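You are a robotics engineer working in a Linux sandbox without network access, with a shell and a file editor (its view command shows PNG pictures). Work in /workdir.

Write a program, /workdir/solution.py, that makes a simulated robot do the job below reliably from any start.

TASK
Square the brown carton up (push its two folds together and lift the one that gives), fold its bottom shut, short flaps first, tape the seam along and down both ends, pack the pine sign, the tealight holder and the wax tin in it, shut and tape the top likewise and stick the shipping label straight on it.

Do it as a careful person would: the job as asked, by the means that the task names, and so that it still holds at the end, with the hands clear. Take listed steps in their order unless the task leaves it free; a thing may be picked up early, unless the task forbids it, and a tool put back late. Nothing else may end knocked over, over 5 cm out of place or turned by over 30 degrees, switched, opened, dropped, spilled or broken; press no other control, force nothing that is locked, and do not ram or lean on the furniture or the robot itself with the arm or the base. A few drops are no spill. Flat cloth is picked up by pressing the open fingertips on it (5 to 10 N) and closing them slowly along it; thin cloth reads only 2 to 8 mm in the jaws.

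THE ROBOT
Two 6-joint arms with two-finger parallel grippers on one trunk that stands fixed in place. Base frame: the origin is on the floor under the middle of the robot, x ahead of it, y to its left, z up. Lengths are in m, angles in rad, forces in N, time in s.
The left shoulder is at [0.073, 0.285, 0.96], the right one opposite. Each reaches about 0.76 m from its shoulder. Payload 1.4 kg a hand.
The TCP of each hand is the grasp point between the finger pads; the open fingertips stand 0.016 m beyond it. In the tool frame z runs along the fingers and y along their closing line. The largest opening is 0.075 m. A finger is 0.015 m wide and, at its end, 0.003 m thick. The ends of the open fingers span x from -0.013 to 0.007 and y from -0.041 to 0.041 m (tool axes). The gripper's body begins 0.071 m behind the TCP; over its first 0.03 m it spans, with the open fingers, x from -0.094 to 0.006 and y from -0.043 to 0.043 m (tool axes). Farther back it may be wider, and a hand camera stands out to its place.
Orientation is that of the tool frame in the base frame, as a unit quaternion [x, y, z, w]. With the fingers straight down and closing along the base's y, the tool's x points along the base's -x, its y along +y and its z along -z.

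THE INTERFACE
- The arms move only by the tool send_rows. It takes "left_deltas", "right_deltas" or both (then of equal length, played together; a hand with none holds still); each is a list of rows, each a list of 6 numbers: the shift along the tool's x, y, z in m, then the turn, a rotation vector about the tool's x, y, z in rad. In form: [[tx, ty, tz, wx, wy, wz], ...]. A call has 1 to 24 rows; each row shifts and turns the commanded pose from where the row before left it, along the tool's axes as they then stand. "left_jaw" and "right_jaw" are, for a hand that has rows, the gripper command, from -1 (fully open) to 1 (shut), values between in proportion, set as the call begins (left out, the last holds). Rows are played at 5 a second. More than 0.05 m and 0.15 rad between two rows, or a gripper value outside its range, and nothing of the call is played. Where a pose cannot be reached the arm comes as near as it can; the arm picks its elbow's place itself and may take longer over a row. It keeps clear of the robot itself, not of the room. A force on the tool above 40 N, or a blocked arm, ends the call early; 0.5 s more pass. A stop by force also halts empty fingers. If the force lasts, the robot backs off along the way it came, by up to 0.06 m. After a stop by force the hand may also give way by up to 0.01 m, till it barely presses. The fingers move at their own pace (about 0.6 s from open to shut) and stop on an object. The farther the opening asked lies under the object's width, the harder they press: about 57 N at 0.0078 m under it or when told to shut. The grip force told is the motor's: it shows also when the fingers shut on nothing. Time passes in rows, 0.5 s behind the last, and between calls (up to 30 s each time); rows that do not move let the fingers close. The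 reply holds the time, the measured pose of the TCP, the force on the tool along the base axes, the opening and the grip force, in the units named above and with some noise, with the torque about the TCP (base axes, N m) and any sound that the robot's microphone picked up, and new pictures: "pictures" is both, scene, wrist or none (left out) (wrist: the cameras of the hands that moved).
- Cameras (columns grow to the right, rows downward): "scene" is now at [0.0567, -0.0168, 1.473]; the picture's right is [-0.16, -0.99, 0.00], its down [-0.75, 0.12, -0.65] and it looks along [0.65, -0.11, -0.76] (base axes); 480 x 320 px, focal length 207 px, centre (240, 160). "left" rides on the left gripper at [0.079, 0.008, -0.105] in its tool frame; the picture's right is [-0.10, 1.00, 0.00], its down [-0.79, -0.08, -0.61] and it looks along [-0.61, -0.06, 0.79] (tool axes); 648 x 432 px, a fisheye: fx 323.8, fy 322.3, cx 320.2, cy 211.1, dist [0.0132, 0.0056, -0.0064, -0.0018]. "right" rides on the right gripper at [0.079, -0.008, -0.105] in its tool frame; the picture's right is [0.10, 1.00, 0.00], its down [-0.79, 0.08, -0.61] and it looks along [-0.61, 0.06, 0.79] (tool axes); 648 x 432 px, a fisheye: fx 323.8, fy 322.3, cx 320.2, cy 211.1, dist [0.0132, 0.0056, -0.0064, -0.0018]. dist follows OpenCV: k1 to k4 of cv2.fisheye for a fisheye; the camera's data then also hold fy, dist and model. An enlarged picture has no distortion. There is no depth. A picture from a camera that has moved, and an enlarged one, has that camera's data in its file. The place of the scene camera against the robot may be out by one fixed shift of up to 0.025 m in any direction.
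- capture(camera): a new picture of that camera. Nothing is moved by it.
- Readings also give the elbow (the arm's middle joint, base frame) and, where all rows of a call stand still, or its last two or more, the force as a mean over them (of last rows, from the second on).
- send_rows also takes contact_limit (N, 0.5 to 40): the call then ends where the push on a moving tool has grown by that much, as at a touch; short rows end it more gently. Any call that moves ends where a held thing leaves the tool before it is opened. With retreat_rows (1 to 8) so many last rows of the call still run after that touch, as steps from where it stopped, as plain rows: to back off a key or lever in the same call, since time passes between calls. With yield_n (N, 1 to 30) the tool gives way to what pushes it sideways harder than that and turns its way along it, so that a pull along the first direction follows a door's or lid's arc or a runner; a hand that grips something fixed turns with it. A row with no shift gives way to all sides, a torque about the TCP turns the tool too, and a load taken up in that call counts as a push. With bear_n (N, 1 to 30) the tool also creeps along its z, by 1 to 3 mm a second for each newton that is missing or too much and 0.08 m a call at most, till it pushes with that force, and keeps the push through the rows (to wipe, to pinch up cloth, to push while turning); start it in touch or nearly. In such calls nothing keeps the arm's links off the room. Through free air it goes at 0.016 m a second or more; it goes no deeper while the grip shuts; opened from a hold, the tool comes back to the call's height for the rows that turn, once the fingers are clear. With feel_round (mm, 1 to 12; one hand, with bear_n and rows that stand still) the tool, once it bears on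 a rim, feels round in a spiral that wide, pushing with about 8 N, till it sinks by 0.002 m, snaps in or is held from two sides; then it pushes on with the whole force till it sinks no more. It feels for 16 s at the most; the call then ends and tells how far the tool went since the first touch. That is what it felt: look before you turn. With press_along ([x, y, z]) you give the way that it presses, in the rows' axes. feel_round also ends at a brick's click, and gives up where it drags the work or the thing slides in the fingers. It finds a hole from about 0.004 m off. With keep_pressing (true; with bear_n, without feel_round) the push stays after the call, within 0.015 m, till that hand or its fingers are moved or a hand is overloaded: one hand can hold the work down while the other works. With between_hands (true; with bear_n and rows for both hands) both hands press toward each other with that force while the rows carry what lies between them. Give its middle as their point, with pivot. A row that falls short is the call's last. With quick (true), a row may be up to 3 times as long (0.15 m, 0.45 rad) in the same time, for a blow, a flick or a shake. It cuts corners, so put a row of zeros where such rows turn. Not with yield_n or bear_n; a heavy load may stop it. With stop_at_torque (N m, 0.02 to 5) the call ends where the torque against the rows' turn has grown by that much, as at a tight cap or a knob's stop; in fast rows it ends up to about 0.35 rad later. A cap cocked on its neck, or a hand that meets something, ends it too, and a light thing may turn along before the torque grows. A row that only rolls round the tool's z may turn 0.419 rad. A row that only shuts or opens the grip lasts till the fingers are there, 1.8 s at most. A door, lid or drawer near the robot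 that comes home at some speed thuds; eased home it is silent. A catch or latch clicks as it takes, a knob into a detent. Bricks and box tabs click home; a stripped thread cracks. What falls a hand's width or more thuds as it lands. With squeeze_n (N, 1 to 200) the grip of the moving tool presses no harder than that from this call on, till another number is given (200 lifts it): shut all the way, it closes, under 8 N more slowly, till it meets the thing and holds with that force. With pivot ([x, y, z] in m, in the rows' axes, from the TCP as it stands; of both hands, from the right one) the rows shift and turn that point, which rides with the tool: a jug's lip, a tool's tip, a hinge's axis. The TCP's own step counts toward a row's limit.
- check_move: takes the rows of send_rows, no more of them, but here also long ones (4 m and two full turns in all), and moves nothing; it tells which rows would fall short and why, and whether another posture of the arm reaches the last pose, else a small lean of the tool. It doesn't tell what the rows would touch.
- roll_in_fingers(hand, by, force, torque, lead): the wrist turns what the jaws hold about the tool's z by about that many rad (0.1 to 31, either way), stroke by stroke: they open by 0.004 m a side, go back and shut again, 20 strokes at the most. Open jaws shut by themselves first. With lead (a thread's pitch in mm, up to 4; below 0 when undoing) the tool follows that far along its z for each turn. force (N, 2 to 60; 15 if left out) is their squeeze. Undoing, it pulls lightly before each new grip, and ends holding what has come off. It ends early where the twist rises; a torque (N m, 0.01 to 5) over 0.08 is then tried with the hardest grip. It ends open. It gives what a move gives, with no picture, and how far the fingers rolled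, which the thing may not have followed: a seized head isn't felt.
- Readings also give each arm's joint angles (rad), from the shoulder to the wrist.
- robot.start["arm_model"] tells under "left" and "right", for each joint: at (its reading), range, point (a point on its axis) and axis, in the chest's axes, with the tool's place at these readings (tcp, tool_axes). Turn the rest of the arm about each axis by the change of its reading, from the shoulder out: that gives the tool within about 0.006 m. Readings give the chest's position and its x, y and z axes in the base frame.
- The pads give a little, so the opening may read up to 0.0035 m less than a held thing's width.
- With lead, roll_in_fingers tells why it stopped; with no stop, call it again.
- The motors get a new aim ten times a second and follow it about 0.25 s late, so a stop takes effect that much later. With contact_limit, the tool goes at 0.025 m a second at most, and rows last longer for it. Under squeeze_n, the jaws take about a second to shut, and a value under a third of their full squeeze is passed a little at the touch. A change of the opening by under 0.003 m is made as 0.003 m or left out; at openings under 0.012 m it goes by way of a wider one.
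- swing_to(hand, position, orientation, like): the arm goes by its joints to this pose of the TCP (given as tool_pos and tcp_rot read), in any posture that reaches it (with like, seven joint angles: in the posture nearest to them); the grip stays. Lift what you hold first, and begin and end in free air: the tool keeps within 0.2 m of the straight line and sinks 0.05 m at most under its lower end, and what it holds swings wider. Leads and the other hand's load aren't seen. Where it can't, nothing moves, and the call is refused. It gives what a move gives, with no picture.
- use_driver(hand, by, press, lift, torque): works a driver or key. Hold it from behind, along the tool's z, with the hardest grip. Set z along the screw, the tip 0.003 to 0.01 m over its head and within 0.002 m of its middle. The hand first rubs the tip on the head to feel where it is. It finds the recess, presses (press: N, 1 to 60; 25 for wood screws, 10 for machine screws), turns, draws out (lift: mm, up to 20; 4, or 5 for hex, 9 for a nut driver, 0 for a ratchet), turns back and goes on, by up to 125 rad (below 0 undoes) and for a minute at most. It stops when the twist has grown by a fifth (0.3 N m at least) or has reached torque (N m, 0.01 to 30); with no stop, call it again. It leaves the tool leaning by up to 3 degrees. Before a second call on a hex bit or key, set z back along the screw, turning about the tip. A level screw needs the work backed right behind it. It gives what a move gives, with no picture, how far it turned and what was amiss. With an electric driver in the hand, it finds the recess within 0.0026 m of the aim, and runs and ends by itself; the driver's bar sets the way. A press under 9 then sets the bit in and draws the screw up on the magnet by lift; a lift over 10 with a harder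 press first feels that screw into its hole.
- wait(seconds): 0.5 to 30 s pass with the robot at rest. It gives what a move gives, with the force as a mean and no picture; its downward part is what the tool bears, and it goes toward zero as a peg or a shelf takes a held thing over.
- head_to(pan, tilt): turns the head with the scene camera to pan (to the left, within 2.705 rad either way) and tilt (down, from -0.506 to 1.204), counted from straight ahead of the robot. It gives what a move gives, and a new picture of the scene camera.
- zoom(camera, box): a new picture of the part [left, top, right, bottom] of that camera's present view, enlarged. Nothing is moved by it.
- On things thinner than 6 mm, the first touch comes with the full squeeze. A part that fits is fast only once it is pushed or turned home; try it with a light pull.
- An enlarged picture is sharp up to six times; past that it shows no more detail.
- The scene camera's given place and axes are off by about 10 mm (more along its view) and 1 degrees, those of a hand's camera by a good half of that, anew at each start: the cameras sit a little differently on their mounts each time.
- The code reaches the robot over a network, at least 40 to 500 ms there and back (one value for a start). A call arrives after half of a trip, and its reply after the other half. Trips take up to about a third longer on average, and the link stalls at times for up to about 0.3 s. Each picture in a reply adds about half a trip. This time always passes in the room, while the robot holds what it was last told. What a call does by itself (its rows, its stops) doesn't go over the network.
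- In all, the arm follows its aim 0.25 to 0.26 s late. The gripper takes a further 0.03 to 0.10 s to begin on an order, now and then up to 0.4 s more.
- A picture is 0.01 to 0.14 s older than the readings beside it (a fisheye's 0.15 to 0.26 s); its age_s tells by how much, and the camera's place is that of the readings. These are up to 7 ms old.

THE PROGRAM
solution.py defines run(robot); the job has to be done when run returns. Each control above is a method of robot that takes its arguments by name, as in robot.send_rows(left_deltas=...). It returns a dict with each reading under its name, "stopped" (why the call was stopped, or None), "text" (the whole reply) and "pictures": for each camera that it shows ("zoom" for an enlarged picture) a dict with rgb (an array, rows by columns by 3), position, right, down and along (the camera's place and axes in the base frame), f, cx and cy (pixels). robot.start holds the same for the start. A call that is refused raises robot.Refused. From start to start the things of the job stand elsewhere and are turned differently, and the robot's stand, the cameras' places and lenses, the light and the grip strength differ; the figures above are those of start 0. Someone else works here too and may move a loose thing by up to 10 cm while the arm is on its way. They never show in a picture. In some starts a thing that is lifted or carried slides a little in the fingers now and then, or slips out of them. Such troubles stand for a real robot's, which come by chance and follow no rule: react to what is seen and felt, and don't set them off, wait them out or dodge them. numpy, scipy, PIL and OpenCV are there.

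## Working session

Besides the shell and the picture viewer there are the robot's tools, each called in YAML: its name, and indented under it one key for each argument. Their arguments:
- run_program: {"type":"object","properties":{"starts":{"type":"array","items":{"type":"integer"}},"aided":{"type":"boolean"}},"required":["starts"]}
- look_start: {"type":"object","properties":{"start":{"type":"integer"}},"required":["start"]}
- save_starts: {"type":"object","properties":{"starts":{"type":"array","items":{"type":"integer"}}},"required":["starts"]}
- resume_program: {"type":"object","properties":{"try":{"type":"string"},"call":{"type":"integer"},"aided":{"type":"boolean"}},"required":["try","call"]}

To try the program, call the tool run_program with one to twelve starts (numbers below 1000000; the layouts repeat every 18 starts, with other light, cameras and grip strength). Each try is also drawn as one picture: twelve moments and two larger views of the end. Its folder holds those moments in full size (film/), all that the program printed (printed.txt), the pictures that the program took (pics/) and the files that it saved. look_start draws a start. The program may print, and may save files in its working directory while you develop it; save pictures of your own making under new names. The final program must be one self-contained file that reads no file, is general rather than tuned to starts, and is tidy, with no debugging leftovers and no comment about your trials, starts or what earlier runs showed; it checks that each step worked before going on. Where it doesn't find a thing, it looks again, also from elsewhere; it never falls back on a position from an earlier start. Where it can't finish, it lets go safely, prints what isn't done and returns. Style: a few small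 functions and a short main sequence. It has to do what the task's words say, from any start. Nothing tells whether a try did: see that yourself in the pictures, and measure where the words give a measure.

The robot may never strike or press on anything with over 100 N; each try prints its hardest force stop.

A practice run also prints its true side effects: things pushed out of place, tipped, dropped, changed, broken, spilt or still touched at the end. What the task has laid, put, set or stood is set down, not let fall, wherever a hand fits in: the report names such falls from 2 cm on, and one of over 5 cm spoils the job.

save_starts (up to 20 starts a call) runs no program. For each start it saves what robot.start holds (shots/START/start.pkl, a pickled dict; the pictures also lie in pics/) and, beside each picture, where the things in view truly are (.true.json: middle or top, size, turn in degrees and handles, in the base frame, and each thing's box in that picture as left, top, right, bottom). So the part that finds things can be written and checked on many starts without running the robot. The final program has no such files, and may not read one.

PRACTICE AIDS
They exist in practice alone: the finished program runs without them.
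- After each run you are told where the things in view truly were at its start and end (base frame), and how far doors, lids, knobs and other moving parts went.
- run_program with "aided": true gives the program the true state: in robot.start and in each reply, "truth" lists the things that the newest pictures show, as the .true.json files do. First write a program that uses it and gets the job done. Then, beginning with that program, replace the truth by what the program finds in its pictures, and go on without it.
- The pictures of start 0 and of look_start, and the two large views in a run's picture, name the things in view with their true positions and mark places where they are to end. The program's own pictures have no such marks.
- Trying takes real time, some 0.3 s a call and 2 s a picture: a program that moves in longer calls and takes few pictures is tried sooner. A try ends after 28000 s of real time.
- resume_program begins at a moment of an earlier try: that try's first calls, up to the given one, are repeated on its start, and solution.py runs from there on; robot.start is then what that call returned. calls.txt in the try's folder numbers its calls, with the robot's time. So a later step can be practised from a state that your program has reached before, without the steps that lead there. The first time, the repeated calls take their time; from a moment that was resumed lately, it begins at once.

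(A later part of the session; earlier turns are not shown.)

```bash
cd /workdir && cat src/c_things.py src/d_head.py src/d_find.py
```

```text
# ---------------------------------------------------------------- the things

LYING, BOTTOM_UP, LYING_TAPED, UPRIGHT = range(4)
NEAR, FAR, LEFT_END, RIGHT_END = range(4)
HALF_LENGTH, HALF_WIDTH, LONG_HINGE, SHORT_HINGE, FLAP = 0.105, 0.075, 0.051, 0.047, 0.075
CARD, FLAT = 0.0035, 2
OPEN, SHUT = (0, 0, 0, 0), (90, 90, 90, 90)


class Carton(namedtuple('Carton', 'foot yaw turns skew flaps taped', defaults=(90, OPEN, False))):
    """foot: the middle of the side it rests on. turns: how often it has been tipped away from the robot.
    skew: the angle between its walls. flaps: how far the four flaps that point up are folded in; taped: whether for good."""

    @property
    def axes(self):
        return yawed(self.yaw)

    @property
    def across(self):
        return self.axes[:, 0]

    @property
    def along(self):
        return self.axes[:, 1]

    @property
    def middle(self):
        if self.turns == LYING:
            return self.foot + HALF_WIDTH * (sin(self.skew) * UP - cos(self.skew) * self.along) + CARD * UP
        return self.foot + {BOTTOM_UP: LONG_HINGE + FLAP, LYING_TAPED: HALF_WIDTH + CARD, UPRIGHT: 0.054}[self.turns] * UP

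    @property
    def top(self):
        return self.middle + 0.053 * UP

    def fold(self, skew):
        """Where the fold that gives is, with the lying carton opened to skew."""
        return self.foot - (HALF_LENGTH + 0.15 * cos(skew)) * self.along + (0.15 * sin(skew) + CARD) * UP

    def faces(self):
        """Walls and flaps, each as a corner and two sides."""
        axis, along, side = (self.axes @ turn(LEFT, 90 * self.turns)).T
        slant = sin(self.skew) * side - cos(self.skew) * along
        end = sin(self.skew) * along + cos(self.skew) * side
        sign = -1 if self.turns == UPRIGHT else 1
        walls = [(-sign * HALF_WIDTH * slant, 2 * HALF_LENGTH * along, -sign * side, LONG_HINGE),
                 (sign * HALF_WIDTH * slant, 2 * HALF_LENGTH * along, sign * side, LONG_HINGE),
                 (HALF_LENGTH * along, 2 * HALF_WIDTH * slant, end, SHORT_HINGE),
                 (-HALF_LENGTH * along, 2 * HALF_WIDTH * slant, -end, SHORT_HINGE)]
        bottom = self.flaps if self.turns == BOTTOM_UP else OPEN if self.turns == LYING else SHUT
        top = self.flaps if self.turns == UPRIGHT else OPEN
        faces = []
        for (middle, run, out, hinge), *angles in zip(walls, bottom, top):
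            corner = self.middle + middle + 0.003 * out - run / 2
            faces.append((corner - hinge * axis, run, 2 * hinge * axis))
            faces += [(corner + k * hinge * axis + 0.015 * run, 0.97 * run, FLAP * (k * cos(a) * axis - sin(a) * out))
                      for k, a in zip((-1, 1), angles)]
        return np.array(faces)

    def corners(self):
        faces = self.faces()
        return np.vstack([faces[:, 0] + a * faces[:, 1] + b * faces[:, 2] for a in (0, 0.5, 1) for b in (0, 1)])

    def block(self):
        corners = self.corners() @ self.axes
        return Block(self.axes @ (corners.max(0) + corners.min(0)) / 2, self.axes, np.ptp(corners, axis=0) / 2)


ROLLER = 0.012
ROLL = np.array([-0.109, 0.059, 0])
GUN_BALLS = [(x, 0.0335, 0, 0.016) for x in np.linspace(-0.165, -0.282, 5)] + [(-0.025, 0.018, 0, 0.026), (-0.06, 0.03, 0, 0.028)]
GUN_BALLS = np.array(GUN_BALLS + [(*(ROLL + 0.028 * yawed(a)[0]), 0.03) for a in range(0, 360, 60)])


class Gun(namedtuple('Gun', 'roller axes')):
    """The tape gun. Its x runs from the handle to the roller, its y toward the roll's side."""

    def block(self):
        return Block(self.roller + self.axes @ [-0.1415, 0.0505, 0], self.axes, np.array([0.154, 0.063, 0.029]))


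class Hold(namedtuple('Hold', 'at axes')):
    """The gun's roller and axes in the tool's axes."""

    def pose(self, gun, force=ZERO):
        return Pose(gun.roller, gun.axes @ self.axes.T, force, self.at)

    def gun(self, tcp, axes):
        return Gun(tcp + axes @ self.at, axes @ self.axes)

    def load(self):
        held = np.column_stack([self.at + GUN_BALLS[:, :3] @ self.axes.T, GUN_BALLS[:, 3]])
        return held, 4.5, self.at + self.axes @ [-0.125, 0.045, 0]


def handle_hold(side, slant, behind):
    """A hold on the handle, with the hand's camera toward the roller (side -1) or away from it (side 1)."""
    z, y = np.array([cos(slant), 0, -sin(slant)]), side * LEFT
    axes = np.array([np.cross(y, z), y, z])
    return Hold(-axes @ ([-behind, 0.0335, 0] + 0.002 * z), axes)


GOODS = {'pine sign': (0.14, 0.05, 0.019), 'tealight holder': (0.052, 0.052, 0.04), 'wax tin': (0.056, 0.056, 0.028)}
LABEL = (0.114, 0.076, 0.0002)

class Eyes:
    """The head camera, and what is known of the things on the table."""

    def __init__(self, robot, arms):
        self.robot, self.arms, self.things = robot, arms, arms.things
        self.mount, self.whole, self.site = np.zeros(6), None, None
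        self.box, self.or_else, self.lying_gun, self.gun_places = Carton(on_table([0.4, 0]), 0, LYING, FLAT), [], None, {}

    def hidden(self, with_load=True):
        return np.vstack([self.arms.body(hand)[:None if with_load else BODY_BALLS] for hand in SIDE])

    def overview(self):
        self.whole = View(self.robot.head_to(pan=0, tilt=1.0)['pictures']['scene'], self.mount, None, self.hidden())
        return self.whole

    def look(self, point, size, with_load=True):
        """An enlarged picture that reaches size up and down from a point."""
        half = min(160, size * self.whole.focal / ((point - self.whole.eye) @ self.whole.axes[:, 2])) * np.array([1.5, 1])
        middle = np.clip(self.whole.project(point), half, [480, 320] - half)
        reply = self.robot.zoom(camera='scene', box=[int(v) for v in (*(middle - half), *(middle + half))])
        return View(reply['pictures']['zoom'], self.mount, self.whole, self.hidden(with_load))

    def board(self, name, size, colour, near, swing):
        middle = self.whole.peak(colour, BOARD, 0.22, near, (0.28, 0.32))
        view, shape = self.look(middle, 0.24), slab(size, TABLE)
        x = fit(view, shape, colour, [*middle[:2], 0], 0.08, swing)
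        if view.quality(shape(x), colour)[1] > 0.08:
            self.things[name] = standing(x, size, TABLE)
        expect(name in self.things, f'the {name} is not found')
        return view, shape, x

    def take_stock(self):
        """Find everything anew; gives the sights that the camera can be checked by."""
        self.overview()
        sights = [self.board('black board', BLACK_BOARD, 'black', (0.5, 0.38), 30),
                  self.board('red board', RED_BOARD, 'maroon', (0.45, -0.4), 90),
                  self.find_carton(self.whole.peak('card', TABLE + 0.03, 0.25, (0.42, 0), (0.25, 0.4)))]
        middle, board = self.box.middle, self.things['black board']
        self.things['feeder'] = Block(board.middle + board.axes @ [0.083, 0.072, 0.045], board.axes, np.array([0.069, 0.06, 0.0375]))
        self.things['leaflet'] = leaflet(fit(self.whole, leaflet_shape, 'grey', [middle[0] + 0.2, middle[1], 0], 0.13, 5))
        self.gun()
        return sights

    def survey(self):
        """Find the things, and how the camera sits: by the things' sizes and by the robot's own plate."""
        self.mount[0] -= plate_offset(self.overview())
        self.mount = calibrate(self.take_stock() + [(self.whole, plate_shape, ZERO)], self.mount)
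        self.take_stock()

    def gauge_arms(self):
        """The arms are not quite where they read. Find their faults from how their cameras and the head see the leaflet."""
        arms, sheet = self.arms, self.things['leaflet']
        head = self.look(sheet.middle - 0.1 * sheet.axes[:, 0], 0.2)
        sheet = leaflet(head.refine(leaflet_shape, [*(sheet.middle - sheet.axes @ [0.1, 0, 0.154])[:2], yaw_of(sheet.axes[:, 0])], [0.01, 0.01, 3]))
        head_marks, shots = marks(head.picture['rgb'], head.project, sheet), []
        for hand in SIDE:
            for pose in gauging_poses(arms, hand):
                with contextlib.suppress(Trouble):
                    arms.travel(**{hand: pose})
                    arms.reply = self.robot.wait(seconds=0.5)
                    picture = self.robot.capture(camera=hand)['pictures'][hand]
                    shots.append(hand_shot(hand, arms.angles(hand), picture, head, head_marks, sheet))
            arms.park(hand)
            expect(sum(shot.hand == hand for shot in shots) >= 7, f'the {hand} hand does not see the leaflet')
        faults, miss = arm_faults(shots, head.eye, sheet)  # DEV print('gauge', len(shots), round(miss, 2), np.degrees(faults[:, :6]).round(1).tolist(), (1000 * faults[:, 6:]).round().tolist())
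        expect(miss < 2.5, 'the arms are not gauged')
        self.mount[1] -= faults[:, 7].mean()
        faults[:, 7] -= faults[:, 7].mean()
        for hand, fault in zip(SIDE, faults):
            q = solve(hand, arms.aim(hand).tcp, arms.aim(hand).axes)[0]
            FAULTS[hand] = fault
            arms.arm[hand].aim = Pose(*chain(hand, q)[:2], ZERO, ZERO)

    def foresee(self, **changes):
        self.box = self.box._replace(**changes)
        self.things['carton'] = self.box.block()

    def shows_carton(self, view, box, plainly):
        shown, edges, colour = view.quality(solid(box.faces()), 'card')
        return shown > 0.25 and (edges > 0.16 and colour > 0.25 or not plainly and edges > 0.085 and colour > 0.5)

    def carton_place(self):
        """The carton, when only its place can have changed."""
        return self.carton(stiff=True)

    def carton(self, stiff=False, **changes):
        """The carton, looked for where it should be after the given changes, and then around there."""
        self.foresee(**changes)
        view = self.look(self.box.block().middle, 0.19)
        box = fit_carton(view, self.box, stiff=stiff)
        if np.abs(np.subtract(box.flaps, self.box.flaps)).max() > 25:
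            box = fit_carton(view, box._replace(skew=self.box.skew))
        if self.shows_carton(view, box, True):
            self.foresee(**box._asdict())
        else:
            self.find_carton(self.box.middle, box)
        self.or_else = []
        return self.box

    def find_carton(self, middle, *likely):
        """Look for the carton in a wide picture, in each of the ways that it may lie."""
        view, found = self.look(middle, 0.27), list(likely)
        for box in (self.box, *self.or_else):
            for skew in {LYING: (FLAT, 32, 54, 83), BOTTOM_UP: (90, 45)[:1 + (max(box.flaps) < 30)]}.get(box.turns, [90]):
                guess = box._replace(foot=on_table(middle), skew=skew)
                found.append(fit_carton(view, guess._replace(foot=2 * guess.foot - on_table(guess.middle)), 0.11, 40))
            found.append(fit_carton(view, box))
        box = max(found, key=lambda box: view.merit(solid(box.faces()), 'card') * (1.15 if any(box is other for other in likely) else 1))
        expect(self.shows_carton(view, box, False), 'the carton is not found')
        self.box = box
        self.foresee()
        return view, lambda x: solid(box._replace(foot=on_table(x), yaw=x[2], skew=FLAT).faces()), carton_numbers(box)[:3]

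    def good(self, name):
        """One of the goods, looked for around where it was, then all over the right half of the table."""
        board = self.things['red board']
        was, (colour, swing) = self.things.get(name, board), COLOUR_AND_SWING[name]
        for middle, reach in ((was.middle, 0.11), (board.middle, 0.2), (board.middle + 0.25 * LEFT, 0.2)):
            view = self.look(middle, reach + 0.05)
            x = fit(view, good_shape(name, BOARD), colour, [*middle[:2], yaw_of(was.axes[:, 0])], reach, swing)
            foot = BOARD if board.gap(on_table(x) + 0.005 * UP) < 0 else TABLE
            x = fit(view, good_shape(name, foot), colour, x, 0.016, min(swing, 5))
            shown, edges, coloured = view.quality(good_shape(name, foot)(x), colour)  # DEV overlay(view, '%s q%.2f %.2f %.2f' % (name, shown, edges, coloured), good_shape(name, foot)(x))
            if shown > 0.3 and edges > 0.15 and coloured > 0.33:
                self.things[name] = standing(x, GOODS[name], foot)
                return self.things[name]
        raise Trouble(f'the {name} is not found')

    def label(self):
        """The label on its feeder; its x points away from the robot."""
        was, shape = self.things.get('label', self.things['feeder']), slab(LABEL, LABEL_HEIGHT)
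        view = self.look(was.middle, 0.15)
        x = fit(view, shape, 'white', [*view.peak('white', LABEL_HEIGHT, 0.07, was.middle, (0.11, 0.11))[:2], yaw_of(was.axes[:, 0])], 0.024, 15)
        shown, edges, coloured = view.quality(shape(x), 'white')  # DEV overlay(view, 'label q%.2f %.2f %.2f' % (shown, edges, coloured), shape(x)); print('label', x)
        expect(shown > 0.3 and edges > 0.15 and coloured > 0.5, 'the label is not found')
        self.things['label'] = standing(x, LABEL, LABEL_HEIGHT)
        return self.things['label']

    def held_label(self, tcp, axes):
        """The middle of the hanging label's free end, and the way that it points."""
        view, edge = self.look(tcp + 0.05 * axes[:, 2], 0.11, with_load=False), tcp - 0.004 * axes[:, 2]
        x = np.array([*edge[:2], yaw_of(axes[:, 2]), edge[2], 0, -np.degrees(np.arcsin(axes[2, 2])), 20])
        x = view.search(hanging_label, x, view.paint('white'), 0.02, 10, 0.004)[0]
        x = view.refine(hanging_label, x, [0.01, 0.01, 4, 0.003, 3, 5, 10], (8, 6, 3, 2))
        shown, edges, coloured = view.quality(hanging_label(x), 'white')  # DEV overlay(view, 'held q%.2f %.2f %.2f' % (shown, edges, coloured), hanging_label(x)); print('held label', x, self.th().get('shipping label'))
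        expect(edges > 0.15 and coloured > 0.4, 'the label is not seen in the hand')
        start, run = hanging_label(x)[1][-1]
        return start + run / 2, x[2]

    def stuck_label(self, place):
        """By how much the label that lies near a place on the carton is askew."""
        view, shape = self.look(place, 0.12), slab(LABEL, place[2] - 0.002)
        x = fit(view, shape, 'white', [*place[:2], self.box.yaw + 90], 0.04, 20)  # DEV overlay(view, 'stuck q%.2f %.2f %.2f' % view.quality(shape(x), 'white'), shape(x)); print('stuck', np.round(1000 * (x[:2] - place[:2])), round(x[2] - 90 - self.box.yaw, 1), self.th().get('shipping label'))
        expect(view.quality(shape(x), 'white')[2] > 0.5, 'the label is not on the carton')
        return x[2] - 90 - self.box.yaw

    def foresee_gun(self, gun):
        self.lying_gun, self.things['gun'] = gun, gun.block()

    def gun(self):
        """The lying gun, looked for where it should be and by its red hub."""
        def shape(x):
            return gun_shape(lying_gun(x))

        board = self.things['black board'].middle
        view = self.look(board, 0.22)
        found = [fit(view, shape, 'red', [*view.peak('red', BOARD + 0.055, 0.075, board, (0.28, 0.28))[:2], 0], 0.009, 180)]
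        if self.lying_gun:
            roll = self.lying_gun.roller + self.lying_gun.axes @ ROLL
            known = np.array([*roll[:2], yaw_of(self.lying_gun.axes[:, 0])])
            found += [known, fit(view, shape, 'red', known, 0.012, 5)]
        x = max(found, key=lambda x: view.merit(shape(x), 'red'))
        expect(view.quality(shape(x), 'red')[1] > 0.14, 'the tape gun is not found')
        self.foresee_gun(lying_gun(x))
        return self.lying_gun

    def held_gun(self, guess):
        view = self.look(guess.roller + guess.axes @ [-0.1, 0.03, 0], 0.14, with_load=False)
        gun = fit_held_gun(view, guess, self.arms.where('left', ZERO))
        expect(self.arms.gap('left') > 0.012 and view.quality(gun_shape(gun), 'red')[1] > 0.05, 'the tape gun is not seen in the hand')
        return gun


# ---------------------------------------------------------------- finding the things

BLACK_BOARD, RED_BOARD = (0.33, 0.28, 0.015), (0.2, 0.26, 0.015)
LABEL_HEIGHT = BOARD + 0.075
PLATE_EDGE = np.array([0.156, -0.25, 0.893])
COLOUR_AND_SWING = {'pine sign': ('wood', 90), 'tealight holder': ('walnut', 45), 'wax tin': ('green', 0)}
MOUNT_SPREAD = 0.01


def standing(x, size, foot):
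    return Block(np.array([x[0], x[1], foot + size[2] / 2]), yawed(x[2]), np.array(size) / 2)


def slab(size, foot):
    """The shape, by (x, y, yaw), of a block that stands at height foot."""
    return lambda x: solid(box_faces(standing(x, size, foot)))


def square(middle, axes, side):
    return np.array([(middle - axes @ [side / 2, side / 2, 0], side * axes[:, 0], side * axes[:, 1])])


def good_shape(name, foot):
    def shape(x):
        block = standing(x, GOODS[name], foot)
        top = block.middle + block.half[2] * UP
        if name == 'wax tin':
            rim, height = ring(top, block.axes, 0.028, 16), 2 * block.half[2] * UP
            wall = np.concatenate([ring(top, block.axes, 0.027, 16), np.tile(-height, (16, 1, 1))], 1)
            return np.vstack([wall, square(top, block.axes, 0.039)]), np.vstack([rim, rim - [height, ZERO]])
        return solid(box_faces(block), ring(top, block.axes, 0.0204) if name == 'tealight holder' else NOTHING)
    return shape


def gun_shape(gun):
    def top(point, z):
        return gun.roller + gun.axes @ (point + z * UP)

    handle = box_faces(Block(top(np.array([-0.231, 0.033, 0]), 0), gun.axes, np.array([0.064, 0.01, 0.018])))
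    rings = [ring(top(point, z), gun.axes, radius)
             for point, z, radius in ((ROLL, 0.026, 0.053), (ROLL, 0.026, 0.0375), (ROLL, 0.029, 0.0145), (ZERO, 0.0275, ROLLER))]
    return np.vstack([handle, square(top(ROLL, 0.026), gun.axes, 0.04)]), np.vstack([sides(handle), *rings])


def lying_gun(x):
    """The gun on its board, by (x, y, yaw) of its roll."""
    return Gun(np.array([x[0], x[1], BOARD + 0.029]) - yawed(x[2]) @ ROLL, yawed(x[2]))


def hanging_label(x):
    """The label's shape by (x, y, yaw, z) of its held end, and by how it is rolled, is pitched and droops."""
    axes = yawed(x[2]) @ turn(AHEAD, x[4])
    runs, width = [LABEL[0] / 3 * axes @ turn(LEFT, x[5] + k * x[6])[:, 0] for k in (0, 0.7, 1)], LABEL[1] * axes[:, 1]
    corners = np.cumsum([x[[0, 1, 3]] - width / 2, *runs[:2]], 0)
    faces = np.array([(corner, run, width) for corner, run in zip(corners, runs)])
    return faces, sides(faces)[[*range(7), 11]]


def leaflet(x):
    axes = yawed(x[2]) @ turn(LEFT, 30.5)
    return Block(on_table(x) + axes @ [0.1, 0, 0.154], axes, np.array([0.1, 0.211, 0.151]))


def leaflet_shape(x):
    return NO_FACES, sides(box_faces(leaflet(x))[3:4])


def plate_shape(x):
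    return NO_FACES, np.array([(PLATE_EDGE, 0.35 * LEFT)])


def carton_of(box, x):
    return box._replace(foot=on_table(x), yaw=x[2], skew=x[3], flaps=tuple(x[4:]))


def carton_shape(box):
    """The carton's shape by (x, y, yaw, skew, four flaps)."""
    return lambda x: solid(carton_of(box, x).faces())


def carton_numbers(box):
    return np.array([*box.foot[:2], box.yaw, box.skew, *box.flaps])


def fit(view, shape, colour, guess, reach, swing):
    """(x, y, yaw) of a thing of a known shape and colour."""
    paint = view.paint(colour)
    x = view.search(shape, np.array(guess, float), paint, reach, swing, max(0.004, reach / 8))[0]
    x = view.search(shape, x, paint, max(0.006, reach / 8), min(swing, 4), 0.003, 2)[0]
    return view.refine(shape, x, [0.01, 0.01, 3])


def fit_carton(view, box, reach=0.024, swing=10, stiff=False):
    """The carton near a guess; a stiff one keeps its skew and its flaps."""
    shape, paint = carton_shape(box), view.paint('card')

    def varied(x, index, values):
        return [np.concatenate([x[:index], [value], x[index + 1:]]) for value in values]

    def sharpness(x):
        return view.match(Sketch(shape(x), view.eye), paint * (box.turns == LYING), 1)[0]

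    shears, folds = (box.turns in ways and not (stiff or box.taped) for ways in ((LYING, BOTTOM_UP), (BOTTOM_UP, UPRIGHT)))
    x = view.search(shape, carton_numbers(box), paint, reach, swing, 0.008 if reach < 0.05 else 0.012)[0]
    if shears:
        skews = (FLAT, 13, 22, 32, 43, 54, 65, 75, 83, 90, 98, 108) if box.turns == LYING else (25, 35, 45, 55, 65, 75, 82, 90, 98, 110)
        tries = varied(x, 3, [skew for skew in skews if abs(skew - box.skew) < 25])
        x = max((view.search(shape, t, paint, 0.016, 0 if box.turns == LYING else 5) for t in tries), key=lambda found: found[1])[0]
    x = view.search(shape, x, paint, 0.008, 4, 0.004, 2)[0]
    spread = [0.01, 0.01, 3, *np.where([shears and x[3] > FLAT] + [folds] * 4, 4, 1e-3)]
    x = view.refine(shape, x, spread)
    if shears and box.turns == LYING and x[3] > 50:
        skews = np.add.outer([x[3], 180 - x[3]], np.arange(-9, 10, 1.5)).flat
        x = max((t + np.pad(0.15 * (cos(t[3]) - cos(x[3])) * yawed(x[2])[:2, 1], (0, 6)) for t in varied(x, 3, skews)), key=sharpness)
    elif folds:
        for index, (guess, most) in enumerate(zip(box.flaps, (97, 97) if min(box.flaps[:2]) > 40 else (97, 97, 112, 112)), 4):
            x = max(varied(x, index, range(-45, most, 3)), key=lambda t: sharpness(t) - 0.0006 * min(abs(t[index] - guess), 35))
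    return carton_of(box, view.refine(shape, x, spread, (2, 2)))


def fit_held_gun(view, gun, grip):
    """The gun near a guess, which is off mainly by a turn about the grip."""
    def turned(x):
        spin = Rot.from_rotvec(x[3:]).as_matrix()
        return Gun(grip + x[:3] + spin @ (gun.roller - grip), spin @ gun.axes)

    def shape(x):
        return gun_shape(turned(x))

    paint, swings = view.paint('red'), np.arange(-0.2, 0.21, 0.05)
    tries = [np.concatenate([ZERO, gun.axes @ [0, a, b]]) for a in swings for b in swings[2:-2]]
    x = max(tries, key=lambda x: view.match(Sketch(shape(x), view.eye), paint, 5)[0])
    return turned(view.refine(shape, x, [0.003, 0.003, 0.003, 0.05, 0.05, 0.05]))


def plate_offset(view):
    """How far ahead of its place the edge of the robot's own plate seems to lie."""
    offsets = np.arange(-0.05, 0.05, 0.001)
    grid = PLATE_EDGE + offsets[:, None, None] * AHEAD + np.linspace(0, 0.35, 30)[:, None] * LEFT
    return offsets[np.cumsum(view.sample(view.colour('grey'), view.project(grid)).mean(1) - 0.6).argmax()]


def calibrate(sights, mount):
    """The camera's mount that fits best to things of known size and height; a sight is (view, shape, (x, y, yaw))."""
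    numbers = np.concatenate([mount / MOUNT_SPREAD, np.zeros(3 * len(sights))])

    def shapes(numbers):
        for (view, shape, x), change in zip(sights, numbers[6:].reshape(-1, 3)):
            view.remount(numbers[:6] * MOUNT_SPREAD)
            yield view, shape(x + change * [0.05, 0.05, 5])

    for reach in (6, 5, 4, 3, 2, 2):
        misses = [view.sightings(shape, reach, 0.008) for view, shape in shapes(numbers)]
        numbers = adjust(lambda numbers: np.concatenate([miss(shape) for miss, (_, shape) in zip(misses, shapes(numbers))]), numbers)
    return numbers[:6] * MOUNT_SPREAD
```

```bash
cd /workdir && cat src/g_flaps.py src/h_tape.py src/i_pack.py src/j_label.py src/y_flow.py
```

```text
# ---------------------------------------------------------------- the flaps

TAPING_YAW = -27


def on_flap(box, flap, angle, reach, out=0.0):
    """A point on a flap's outer face with the flap folded in by angle, the way to its free edge, and its normal."""
    side = 1 if flap in (NEAR, RIGHT_END) else -1
    if flap in (NEAR, FAR):
        inward, hinge = side * box.across, LONG_HINGE * UP - side * HALF_WIDTH * box.across
    else:
        inward, hinge = side * yawed(box.skew - 90) @ box.along, SHORT_HINGE * UP - side * HALF_LENGTH * box.along
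    edgeward, normal = cos(angle) * UP + sin(angle) * inward, sin(angle) * UP - cos(angle) * inward
    return box.middle + hinge - CARD / 2 * inward + reach * edgeward + (0.002 + out) * normal, edgeward, normal


def ease_short_flaps(arms, eyes, foot, bends):
    """Pinch both short flaps, bring the carton to a place by them, lean it over if it is askew, and bend their
    stiff creases outward: pushed in unbent, they would fold the carton flat again."""
    def pinch(hand, box, angle, height=0.0):
        point, edgeward, normal = on_flap(box, LEFT_END if hand == 'left' else RIGHT_END, angle, 0.047, -0.002)
        across = SIDE[hand] * np.cross(normal, edgeward)
        edgeward = cos(max(angle, 0)) * edgeward + sin(max(angle, 0)) * normal
        return Pose(point + height * edgeward, frame(sin(ahead) * across - cos(ahead) * edgeward, -across))

    def hands(box, angle=None, height=0.0):
        return {hand: pinch(hand, box, box.flaps[flap] if angle is None else angle, height) for hand, flap in (('left', LEFT_END), ('right', RIGHT_END))}

    ahead = np.interp(max(eyes.carton().foot[0], foot[0]), [0.33, 0.45], [18, 35])
    box = approach(arms, eyes.carton_place, lambda box: hands(box, None, 0.055), opening=0.05)
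    arms.reach(**hands(box))
    arms.grip(left=0, right=0)
    expect(all(0.0005 < arms.gap(hand) < 0.008 for hand in SIDE), 'a short flap is not between the fingers')
    way = [box._replace(foot=box.foot + k * (foot - box.foot), yaw=(1 - k) * box.yaw, skew=box.skew + k * (90 - box.skew)) for k in (0.33, 0.67, 1)]
    arms.move(step=0.012, **in_step(*map(hands, way)))
    if box.skew < 86:
        for leans, rest in (((14, 28, 42, 55), 6), ((42, 28, 14, 0), 0)):
            arms.move(step=0.008, rest=rest, **in_step(*(hands(way[-1]._replace(yaw=-lean / 2, skew=90 + lean)) for lean in leans)))
    arms.move(step=0.006, rest=2, **in_step(*(hands(way[-1], angle, -0.004) for angle in np.linspace(0, bends[0], 5))))
    arms.move(step=0.008, rest=1, **in_step(*(hands(way[-1], angle) for angle in np.linspace(*bends, 5))))
    arms.grip(left=0.03, right=0.03)
    arms.move(step=0.015, **hands(way[-1], bends[1], 0.06))
    eyes.foresee(foot=foot, yaw=0, skew=90, flaps=(*box.flaps[:2], min(bends[1], 0), min(bends[1], 0)))


def ease_bottom(arms, eyes):
    ease_short_flaps(arms, eyes, eyes.site, (-45, -6))


def fold_short_flaps(arms, eyes):
    """Bend both short flaps right down into the carton, so that they stay down when let go.
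    The first push is brisk and made with spread fingers, so that the carton does not slip out sideways."""
    def finger(hand, box, angle, force=0.0, out=0.0):
        point, _, normal = on_flap(box, LEFT_END if hand == 'left' else RIGHT_END, angle, np.interp(angle, [0, 60, 150], [0.062, 0.055, 0.045]), out)
        tilt = np.interp(angle, [0, 60, 90, 135, 150, 180], [29, 41, 50, 58, 64, 89])
        return touching(point, normal, leaning(hand, box._replace(yaw=box.yaw + box.skew - 90), tilt, 90), force)

    def hands(box, *how):
        return {hand: finger(hand, box, *how) for hand in SIDE}

    for _ in range(4):
        box = eyes.carton()
        start = min(box.flaps[LEFT_END], box.flaps[RIGHT_END])
        if start > 88:
            return
        if abs(box.skew - 90) > 6 and max(box.flaps) < 30:
            ease_bottom(arms, eyes)
            continue
        start = min(start, 45)
        box = approach(arms, eyes.carton_place, lambda box: hands(box, start, 0, 0.025), opening=0.06)
        arms.reach(**hands(box, start, 0, 0.004))
        eyes.or_else = [box]
        box = box._replace(yaw=box.yaw + (box.skew - 90) / 2, skew=90)
        arms.move(step=0.045, **in_step(hands(box, (start + 62) / 2, 2.4), hands(box, 62, 4.5)))
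        arms.move(step=0.01, opening=0, **in_step(*(hands(box, a, 3) for a in range(75, 151, 15))))
        for hand in SIDE:
            arms.move(step=0.01, rest=2, **{hand: [finger(hand, box, a, 4) for a in (165, 178)]})
            arms.move(step=0.012, **{hand: [finger(hand, box, a, 3) for a in (165, 150)]})
        arms.move(step=0.015, **in_step(*(hands(box, a) for a in (135, 120, 105, 90, 75)), hands(box, 45, 0, 0.035)))
        eyes.foresee(yaw=box.yaw, skew=90, flaps=(0, 0, 97, 97))
    raise Trouble('the short flaps do not stay down')


def on_seam(hand, box, along, across, force=0.0, height=0.0, toward=90):
    point = box.top + along * box.along + across * box.across + height * UP
    return Pose(point, leaning(hand, box, 45, toward), -force * UP, np.array([0.003, 0, 0.016]))


def tow(arms, eyes):
    """Pinch the standing carton's far flap and slide the carton by it to where it is taped."""
    def pinch(box, force=ZERO, lift=0.0):
        point = on_flap(box, FAR, angle, 0.058 + lift, -0.002)[0] - 0.045 * box.along
        return Pose(point, turn(box.along, -angle) @ leaning('right', box, tilt, 90), force, ZERO)

    angle, tilt = eyes.box.flaps[FAR], np.interp(max(eyes.box.foot[0], eyes.site[0]), [0.37, 0.45], [42, 28])
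    held = box = approach(arms, eyes.carton_place, lambda box: dict(right=pinch(box, lift=0.045)), opening=np.interp(angle, [20, 50], [0.05, 0.035]))
    arms.reach(right=pinch(box))
    arms.grip(right=0)
    expect(0.0005 < arms.gap('right') < 0.008, 'the far flap is not between the fingers')
    for _ in range(3):
        held = held._replace(foot=held.foot + eyes.site - box.foot, yaw=held.yaw + TAPING_YAW - box.yaw)
        arms.move(step=0.012, rest=1, right=pinch(held, -2 * UP))
        box = eyes.carton(stiff=True, foot=eyes.site, yaw=TAPING_YAW)
        if norm(box.foot - eyes.site) < 0.01 and abs(box.yaw - TAPING_YAW) < 3:
            break
    arms.move(rest=3, opening=0.03, right=pinch(held))
    arms.move(step=0.015, right=pinch(held, lift=0.055))


def crease_long_flaps(arms, eyes):
    """Fold both long flaps down at once, so that the two pushes cancel. They spring back half way."""
    def finger(hand, box, angle, share=0.0, out=0.0, height=0.0):
        flap = NEAR if hand == 'left' else FAR
        point, _, normal = on_flap(box, flap, max(angle, box.flaps[flap]), 0.062, out + 0.004 * cos(angle) ** 2)
        along, toward = SIDE[hand] * np.interp(angle, [45, 90], [0, 0.025]), 45 + angle / 4 if hand == 'left' else 88
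        force = share * np.clip((angle - box.flaps[flap]) / 5, 0, 7)
        return Pose(point + along * box.along + height * UP, leaning(hand, box, 42, toward), -force * normal, np.array([0, 0, 0.016]))

    def hands(box, *how):
        return {hand: finger(hand, box, *how) for hand in SIDE}

    box = approach(arms, eyes.carton_place, lambda box: hands(box, 0, 0, 0.025, 0.04), opening=0)
    arms.move(step=0.015, **hands(box, 0, 0, 0.025))
    arms.reach(**hands(box, 0, 0, 0.006))
    eyes.or_else = [box]
    arms.move(step=0.03, rest=1, **in_step(*(hands(box, angle, 1) for angle in (12, 24, 36, 52, 68))))
    arms.move(step=0.008, rest=3, **in_step(*(hands(box, angle, 1) for angle in (80, 90))))
    box = box._replace(flaps=OPEN)
    arms.move(step=0.012, **in_step(hands(box, 75, 0.5), hands(box, 55), hands(box, 50, 0, 0.02, 0.03)))
    eyes.foresee(flaps=(50, 50, 92, 92))


def shut_long_flaps(arms, eyes):
    """Crease the long flaps, and hold them shut with the right hand, one finger on each, near the carton's end."""
    def fingers(box, *how):
        return on_seam('right', box, -0.072, 0, *how)

    for _ in range(5):
        box = eyes.carton()
        if norm(box.foot - eyes.site) > 0.025 or abs(box.yaw - TAPING_YAW) > 7:
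            tow(arms, eyes)
        elif min(box.flaps[:2]) < 41:
            crease_long_flaps(arms, eyes)
        else:
            arms.park('left')
            box = approach(arms, eyes.carton_place, lambda box: dict(right=fingers(box, 0, 0.075)), opening=0.066)
            arms.reach(right=fingers(box, 0, 0.05))
            arms.move(step=0.008, rest=1, opening=0.044, right=[fingers(box, 3, 0.03), fingers(box, 10, 0.015), fingers(box, 16)])
            arms.trim('right', box.across, box.along)
            arms.move(rest=2, right=fingers(box, 17))
            return expect(min(eyes.carton(flaps=SHUT).flaps[:2]) > 75, 'the long flaps are not shut')
    raise Trouble('the long flaps are not creased')


# ---------------------------------------------------------------- the tape gun

CARRY_HOLDS = [handle_hold(1, slant, 0.215) for slant in (75, 85, 95, 105)]
WORK_HOLD = handle_hold(-1, 75, 0.195)


def hold_room(arms, hold, *guns):
    return min(0.02, arms.room(['gun', 'black board'], 0.06, left=[hold.pose(gun).back(by) for gun in guns for by in (0, 0.08)]))


def pick_gun(arms, eyes, hold):
    arms.arm['left'].take()
    gun = approach(arms, eyes.gun, lambda gun: dict(left=hold.pose(gun).back(0.07)), opening=0.06)
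    arms.move(step=0.015, rest=1, left=hold.pose(gun))
    arms.grip(left=0)
    expect(0.012 < arms.gap('left') < 0.035, 'the handle is not between the fingers')
    arms.arm['left'].take(*hold.load(), hold.pose(gun))
    arms.things.pop('gun')
    arms.move(step=0.012, left=hold.pose(gun).moved(0.03 * UP))


def put_gun(arms, eyes, hold, gun):
    arms.set_down('left', hold.pose(gun), 0.06)
    eyes.foresee_gun(gun)


def move_gun(arms, eyes, to):
    """Lay the gun at one of its places on its board."""
    place = eyes.gun_places[to]
    for _ in range(3):
        gun = eyes.gun()
        if norm(gun.block().middle - place.block().middle) < 0.025 and gun.axes[:, 0] @ place.axes[:, 0] > cos(12):
            return
        hold = max(CARRY_HOLDS, key=lambda hold: hold_room(arms, hold, gun, place))
        pick_gun(arms, eyes, hold)
        put_gun(arms, eyes, hold, place)
        arms.park('left')
    raise Trouble('the tape gun is not in its place')


def gun_stand(arms):
    """Where the gun waits between jobs: across the free end of its board, so that both holds reach it."""
    board, feeder = arms.things['black board'], arms.things['feeder']

    def lying(yaw, ahead, aside):
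        return lying_gun([*(board.middle + board.axes @ [ahead, aside, 0])[:2], yaw])

    def room(*place):
        gun = lying(*place)
        body = gun.roller + GUN_BALLS[:, :3] @ gun.axes.T
        return min(hold_room(arms, CARRY_HOLDS[0], gun), hold_room(arms, WORK_HOLD, gun), (feeder.gap(body) - GUN_BALLS[:, 3]).min() - 0.004)

    return lying(*best(room, (-80, -90, -70, -100), (-0.085, -0.065, -0.045), (0.09, 0.065, 0.04, 0.01)))


def roller_at(box, hold, along, height, lean, push=0.0, press=0.0):
    """The gun upright in the seam's plane, its handle leaning toward the left end."""
    nose, way = -cos(lean) * UP - sin(lean) * box.along, cos(lean) * box.along - sin(lean) * UP
    gun = Gun(box.top + along * box.along + height * UP, np.column_stack([nose, -way, np.cross(way, nose)]))
    return hold.pose(gun, push * box.along - press * UP)


def sight_gun(arms, eyes, hold):
    """Measure how the gun really sits in the hand."""
    tcp, axes = arms.reading('left')
    gun = eyes.held_gun(hold.gun(tcp, axes))
    hold = Hold(axes.T @ (gun.roller - tcp), axes.T @ gun.axes)
    arms.arm['left'].take(*hold.load(), arms.arm['left'].origin)
    return hold


def tack(arms, box, hold):
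    """A short strip across the middle of the seam keeps the flaps shut while the right hand makes way.
    Tells whether the tape was heard to unroll."""
    def roller(along, *how):
        return roller_at(box, hold, along, *how)

    arms.move(step=0.012, rest=2, left=roller(0, 0.028, 25))
    arms.trim('left')
    for press in (7, 10, 13):
        arms.heard.clear()
        arms.move(step=0.005, rest=1, left=[roller(0, 0.008, 25), roller(0, ROLLER - 0.004, 25, 0, press)])
        arms.move(step=0.01, rest=1, left=roller(0.06, ROLLER - 0.004, 25, 0, press))
        if 'rip' in arms.heard:
            break
        arms.move(step=0.015, left=[roller(0.06, 0.028, 25), roller(0, 0.028, 25)])
    arms.move(step=0.012, left=[roller(0.06, ROLLER, 25), roller(0.06, 0.08, 25), roller(0.08, 0.12, 25)])
    return 'rip' in arms.heard


def steady(box, across, force=0.0, height=0.0):
    """The right fingertips on the shut flaps: beside the seam with the hand leaning out of the gun's way, or on the seam."""
    along, bearing, pitch = (np.interp(across, [0, 0.055], ends) for ends in ([-0.06, -0.04], [50, 40], [46, 35]))
    axes = frame(box.axes @ [-cos(pitch) * sin(bearing), cos(pitch) * cos(bearing), -sin(pitch)], UP)
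    return Pose(box.top + along * box.along + across * box.across + height * UP, axes, -force * UP, np.array([-0.011, 0, 0.015]))


def run_strip(arms, eyes, hold):
    """One strip up the right end, along the seam and down the left end, cut off on the blade.
    Tells whether the tape was heard to unroll on both ends."""
    box, end, tail = eyes.box, HALF_LENGTH + CARD + ROLLER, 0.055

    def roll(*places, step=0.006, rest=1, trim=()):
        arms.heard.clear()
        arms.move(step=step, rest=rest, left=[roller_at(box, hold, *place) for place in places])
        arms.trim('left', box.across, *trim)
        return arms.heard.copy()

    def take_hold(push):
        roll((-end - 0.012, -tail + 0.003, 6), (-end - 0.002, -tail + 0.004, 6), trim=[UP])
        roll((-end, -tail + 0.005, 6, push), rest=2)
        if 'rip' in roll((-end, -0.022, 6, 5)):
            return True
        roll((-end - 0.012, -0.025, 6))

    roll((-end - 0.025, 0.05, 8), (-end - 0.025, -tail + 0.003, 6), step=0.025, trim=(UP, box.along))
    expect(any(take_hold(push) for push in (6, 7.5, 9)), 'the tape does not take hold')
    early = roll((-end, -0.002, 7, 5), trim=[UP])
    early |= roll((-end, 0.004, 8, 3), (-end + 0.002, ROLLER, 10, 1), trim=[UP])
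    early |= roll((-end + 0.012, ROLLER + 0.003, 14), (-end + 0.024, ROLLER + 0.002, 18), trim=[box.along])
    arms.arm['left'].bias = arms.arm['left'].bias * [1, 1, 0]
    for along, lean in ((-0.085, 20), (-0.03, 31), (0.03, 42), (0.085, 50)):
        early |= roll((along, ROLLER, lean, 0, 7), step=0.01, trim=[box.along])
    arms.move(step=0.012, right=[steady(box, 0.055), steady(box, 0.055, 0, 0.035), steady(box, 0, 0, 0.035)])
    box = eyes.carton()
    arms.reach(right=steady(box, 0, 0, 0.015))
    arms.move(step=0.008, right=[steady(box, 0), steady(box, 0, 14)])
    early |= roll((end - 0.02, ROLLER, 54, 0, 5), (end - 0.012, ROLLER, 58), trim=[box.along])
    early |= roll((end - 0.002, ROLLER / 2, 61), (end, -0.008, 63), (end, -0.02, 63), trim=[UP])
    early |= roll((end, -0.022, 63, -5), (end, -0.037, 63, -6), trim=[UP])
    late = roll((end, -tail, 63, -6), trim=[UP])
    down_the_end = 'rip' in late and arms.lag('left')[2] > -0.02
    roll((end, -tail, 28, -4), step=0.008)
    roll((0.16, -0.03, 25), (0.17, 0.06, 20), step=0.012)
    return down_the_end and 'snap' not in early


def seal(arms, eyes):
    """Fold the long flaps shut and tape them."""
    if eyes.carton().taped:
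        slide(arms, eyes, eyes.site, TAPING_YAW)
        arms.park()
    else:
        shut_long_flaps(arms, eyes)
    pick_gun(arms, eyes, WORK_HOLD)
    arms.move(left=arms.aim('left').moved(0.08 * UP))
    box = eyes.carton()
    arms.travel(left=roller_at(box, WORK_HOLD, 0.03, 0.05, 25))
    hold = sight_gun(arms, eyes, WORK_HOLD)
    if not box.taped:
        expect(tack(arms, box, hold), 'the tape does not take hold')
        arms.withdraw('right')
        expect(min(eyes.carton().flaps[:2]) > 68, 'the tack does not hold')
        box = eyes.carton(skew=90, flaps=SHUT, taped=True)
    expect(abs(box.yaw - TAPING_YAW) < 12, 'the carton has turned')
    arms.travel(right=steady(box, 0.055, 0, 0.03), opening=0)
    arms.move(step=0.008, rest=1, right=[steady(box, 0.055), steady(box, 0.055, 14)])
    arms.move(rest=2, left=roller_at(box, hold, -0.06, 0.05, 15))
    hold = sight_gun(arms, eyes, hold)
    whole = run_strip(arms, eyes, hold)  # DEV print('STRIP', whole); whole = True
    arms.withdraw('right')
    put_gun(arms, eyes, hold, eyes.gun_places['stand'])
    arms.park()  # DEV eyes.carton(); ends(arms, eyes)
    expect(whole, 'the strip is not whole')


# ---------------------------------------------------------------- packing

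Stowage = namedtuple('Stowage', 'grip spins across tilt level')
STOWAGE = {'pine sign': Stowage(0.005, (0, 180), 0.032, 16, 0.008),
           'tealight holder': Stowage(0.02, (0, 90, 180, 270), -0.03, -15, 0.006),
           'wax tin': Stowage(0.009, range(0, 360, 15), 0.032, 14, 0.027)}


def packing_place(arms, eyes):
    """As near to the right shoulder as the goods' board allows."""
    def at(y):
        return Carton(on_table([eyes.site[0], y]), 0, UPRIGHT)

    return at(*best(lambda y: min(board_gaps(arms, at(y))[1], 0.03) - 0.2 * abs(y + 0.08), np.arange(-0.08, 0.04, 0.01))).foot


def pick_good(arms, eyes, name):
    """Take it by its sides, from above."""
    def grasp(good, spin, ahead, aside):
        axes = good.axes @ yawed(spin) @ turn(LEFT, -ahead) @ turn(AHEAD, aside) @ down()
        return Pose(good.middle + (STOWAGE[name].grip + 0.03 * sin(abs(aside)) - good.half[2]) * UP, axes)

    def merit(good, spin, ahead, aside):
        pose = grasp(good, spin, ahead, aside)
        tips = pose.point + np.outer([-0.04, 0.04], pose.axes[:, 1])
        beside = min([0.015] + [arms.things[other].gap(tips).min() for other in GOODS if other in arms.things and other != name])
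        return min(0.01, joints('right', [pose, pose.back(0.06)])[1].min() / 6) + beside / 3 - 0.0002 * abs(ahead) - 0.0001 * abs(aside)

    def best_grasp(good):
        return grasp(good, *best(lambda *style: merit(good, *style), STOWAGE[name].spins, (0, -7, 7, -14, 14), (0, -7, 7, -14, 14, -21, 21)))

    arms.arm['right'].take()
    good = approach(arms, lambda: eyes.good(name), lambda good: dict(right=best_grasp(good).back(0.06)), opening=0.075)
    pose, (length, width, height) = best_grasp(good), GOODS[name]
    arms.move(step=0.01, rest=1, right=pose)
    expect(arms.lag('right')[2] > -0.009, f'the fingers have come down on the {name}')
    arms.grip(right=0)
    expect(abs(arms.gap('right') - width) < 0.007, f'the {name} is not between the fingers')
    arms.arm['right'].take([(x, 0, 0.006, 0.028) for x in np.linspace(-0.5, 0.5, 3) * (length - width)], 0.6, ZERO, pose)
    arms.things.pop(name)
    arms.move(step=0.015, right=pose.back(0.05))


def stow_good(arms, eyes, name):
    """Lower it through the carton's middle, where alone the hand has room, and lean the hand to set it down at one side."""
    def inside(box, k, height, aside=0):
        lowest = plan.level + plan.grip + 0.026 * sin(abs(k * plan.tilt))
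        axes = box.axes @ turn(AHEAD, aside) @ turn(LEFT, -k * plan.tilt) @ down(90)
        return Pose(box.foot + k * plan.across * box.across + (lowest + height) * UP, axes)

    def above_carton(box):
        return inside(box, 0, 0.205 - plan.level, *best(lambda aside: min(0.15, joints('right', [inside(box, 0, 0.2, aside)])[1][0]), (0, 4, 8, 12)))

    plan, width = STOWAGE[name], GOODS[name][1]
    box = approach(arms, eyes.carton_place, lambda box: dict(right=above_carton(box)))
    arms.move(step=0.012, rest=1, right=inside(box, 0, 0.125 - plan.level))
    arms.trim('right', AHEAD, LEFT)
    arms.move(step=0.01, rest=1, right=[inside(box, 0.2, 0.07 - plan.level), inside(box, 1, 0.012)])
    arms.trim('right', AHEAD, LEFT)
    arms.move(step=0.005, rest=2, right=inside(box, 1, -0.006))
    expect(arms.lag('right')[2] > -0.022 and abs(arms.gap('right') - width) < 0.007, f'the {name} does not get to the bottom')
    arms.arm['right'].take()
    arms.grip(right=width + 0.009)
    arms.move(step=0.012, right=[inside(box, 1, 0).back(0.035), inside(box, 0.2, 0.09 - plan.level), inside(box, 0, 0.125 - plan.level), above_carton(box)])



def open_up(arms, eyes):
    """Bring the carton near the goods and splay its short flaps, to make room for the hand."""
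    ease_short_flaps(arms, eyes, packing_place(arms, eyes), (-70, -25))
    arms.park()
    for name in GOODS:
        eyes.good(name)


def pack(arms, eyes, name):
    pick_good(arms, eyes, name)
    stow_good(arms, eyes, name)
    arms.park('right')


# ---------------------------------------------------------------- the label

BITE = 0.021


def label_pinch(point, way, pitch):
    """The jaws one above the other at the label's end; way is level and runs along the label."""
    return Pose(point, frame(cos(pitch) * way - sin(pitch) * UP, np.cross(way, UP)))


def label_place(box, side):
    """On one of the long flaps, beside the seam."""
    return box.top + 0.03 * side * box.across


def laying(box, side, angle, lift=0.0):
    """The left hand, with the label's free end at its place and the label rising from there by angle."""
    end = label_place(box, side) - LABEL[0] / 2 * box.along
    return label_pinch(end + (LABEL[0] - BITE) * (cos(angle) * box.along + sin(angle) * UP) + lift * UP, -box.along, 35)


def laying_side(arms, box):
    """The flap on which the left hand can lay the label, and the room that it has there."""
    def room(side):
        return min(0.015, arms.room(['carton'], 0.012, left=[laying(box, side, *how) for how in ((42, 0.035), (25, 0), (8, 0))]))

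    side, = best(room, (-1, 1))
    return side, room(side)


def peel_label(arms, eyes):
    """Pinch the end that hangs over the feeder, and peel the label off backward and up."""
    def pinch(label, ahead=0.0, up=0.0):
        return label_pinch(label.middle + label.axes @ [0.01 + ahead - LABEL[0] / 2, 0, up], label.axes[:, 0], pitch)

    pitch = np.interp(eyes.label().middle[0], [0.41, 0.48], [48, 36])
    label = approach(arms, eyes.label, lambda label: dict(left=pinch(label).back(0.05)), opening=0.04)
    arms.reach(left=pinch(label).back(0.03))
    arms.move(step=0.008, rest=1, left=pinch(label))
    arms.move(step=0.006, rest=3, opening=0, left=pinch(label, 0.008, 0.012))
    arms.move(step=0.008, left=pinch(label, -0.02, 0.04))
    arms.move(step=0.015, left=pinch(label, -0.04, 0.15))
    arms.arm['left'].take([(k * 0.025, -0.025, 0.07, 0.035) for k in (-1, 1)])


def lay_label(arms, eyes, side):
    """Line the hanging label up with the carton, touch down with its free end and lay it down from there."""
    held = box = approach(arms, eyes.carton_place, lambda box: dict(left=laying(box, side, 42, 0.04)))
    for _ in range(4):
        arms.move(step=0.01, rest=3, left=laying(held, side, 42, 0.025))
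        end, yaw = eyes.held_label(*arms.reading('left'))
        off, askew = label_place(box, side) - LABEL[0] / 2 * box.along - end, wrap(box.yaw - 90 - yaw)  # DEV log(arms, 'off %s askew %.1f' % (off, askew))
        if norm(off[:2]) < 0.006 and abs(askew) < 1.5:
            break
        turned = held._replace(yaw=held.yaw + askew)
        held = turned._replace(foot=held.foot + (off + laying(held, side, 90).point - laying(turned, side, 90).point) * [1, 1, 0])
    arms.arm['left'].take()
    arms.move(step=0.006, rest=1, left=laying(held, side, 42, 0.022 + off[2]))
    held = held._replace(foot=held.foot + box.along * (box.along @ (box.foot - held.foot)))
    arms.move(step=0.006, rest=2, left=[laying(held, side, angle) for angle in (30, 18, 8)])


def rub_label(arms, eyes, side):
    """Hold the label down while the left hand lets go, and stroke it on. The fingers are drawn, which does not drag the carton."""
    def finger(along, force=0.0, height=0.0):
        return on_seam('right', box, along, 0.03 * side, force, height)

    box, pinch = eyes.box, arms.aim('left')
    arms.travel(right=finger(-0.035, 0, 0.025), opening=0)
    arms.move(step=0.008, rest=1, right=[finger(-0.035), finger(-0.035, 8)])
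    arms.grip(left=0.012)
    arms.move(step=0.006, left=[pinch.moved(0.03 * box.along + 0.003 * UP), pinch.moved(0.06 * box.along + 0.03 * UP)])
    arms.park('left')
    for opening in (0, 0.048, 0.024):
        arms.move(step=0.012, opening=opening, right=[finger(-0.04), finger(-0.04, 0, 0.02)])
        box = eyes.carton()
        arms.reach(right=finger(0.05, 0, 0.014))
        arms.move(step=0.008, rest=1, right=[finger(0.05), finger(0.05, 8)])
        arms.move(step=0.01, rest=1, right=finger(-0.058, 8))
    arms.withdraw('right')


def stick_label(arms, eyes):
    if laying_side(arms, eyes.carton())[1] < 0.012:
        slide(arms, eyes, eyes.site, -8)
        arms.park()
    side = laying_side(arms, eyes.box)[0]
    peel_label(arms, eyes)
    lay_label(arms, eyes, side)
    rub_label(arms, eyes, side)
    arms.park()
    expect(abs(eyes.stuck_label(label_place(eyes.carton(), side))) < 8, 'the label is not straight')


# ---------------------------------------------------------------- the job


def look_round(arms, eyes):
    arms.park()
    eyes.survey()
    eyes.gauge_arms()
    eyes.take_stock()
    eyes.site = choose_site(arms, eyes.box)
    eyes.gun_places = dict(home=eyes.lying_gun, stand=gun_stand(arms))
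    for name in GOODS:
        eyes.good(name)


STEPS = [('finding the things', look_round),
         ('laying the tape gun aside', move_gun, 'stand'),
         ('squaring the carton up', square_up),
         ('standing it bottom up', turn_to, BOTTOM_UP),
         ('easing the short bottom flaps', ease_bottom),
         ('folding the short bottom flaps', fold_short_flaps),
         ('shutting and taping the bottom', seal),
         ('turning the carton upright', turn_to, UPRIGHT),
         ('opening it wide', open_up),
         *((f'packing the {name}', pack, name) for name in GOODS),
         ('folding the short top flaps', fold_short_flaps),
         ('shutting and taping the top', seal),
         ('putting the tape gun back', move_gun, 'home'),
         ('sticking the label on', stick_label)]
TRIES = 4


def let_go(arms, eyes):
    """Ease off, put back what is carried and take both hands out of the way."""
    for hand, arm in arms.arm.items():
        arm.bias = ZERO
        if arm.origin is None or arms.gap(hand) < 0.01:
            arm.take()
    arms.things['carton'] = eyes.box.block()._replace(half=eyes.box.block().half + 0.02)
    pinching = {hand: 0.03 for hand, arm in arms.arm.items() if arm.origin is None and arm.opening < 0.0005 < arms.gap(hand)}
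    with contextlib.suppress(Trouble):
        arms.move(rest=3, opening=pinching, **{hand: Pose(arms.where(hand, TIP), arms.reading(hand)[1]) for hand in SIDE})
    for hand, arm in arms.arm.items():
        for _ in range(4):
            with contextlib.suppress(Trouble):
                arms.withdraw(hand)
            if arms.things['carton'].gap(arms.where(hand)) > 0.02:
                break
        if arm.origin is not None:
            arms.move(step=0.015, **{hand: arms.aim(hand).moved(0.06 * UP)})
            arms.set_down(hand, arm.origin, 0.075)
    arms.park()


def attempt(arms, eyes, title, step, *what):
    """Do a step; after trouble, let go, look at everything anew and try it again. Tells whether it is done."""
    for count in range(TRIES):
        try:
            if count:
                let_go(arms, eyes)
                eyes.take_stock()
            step(arms, eyes, *what)
            return True
        except (Trouble, arms.robot.Refused) as trouble:
            print(f'Trouble {title}: {trouble}')  # DEV troubled(arms, eyes, title, trouble)
    return False
```

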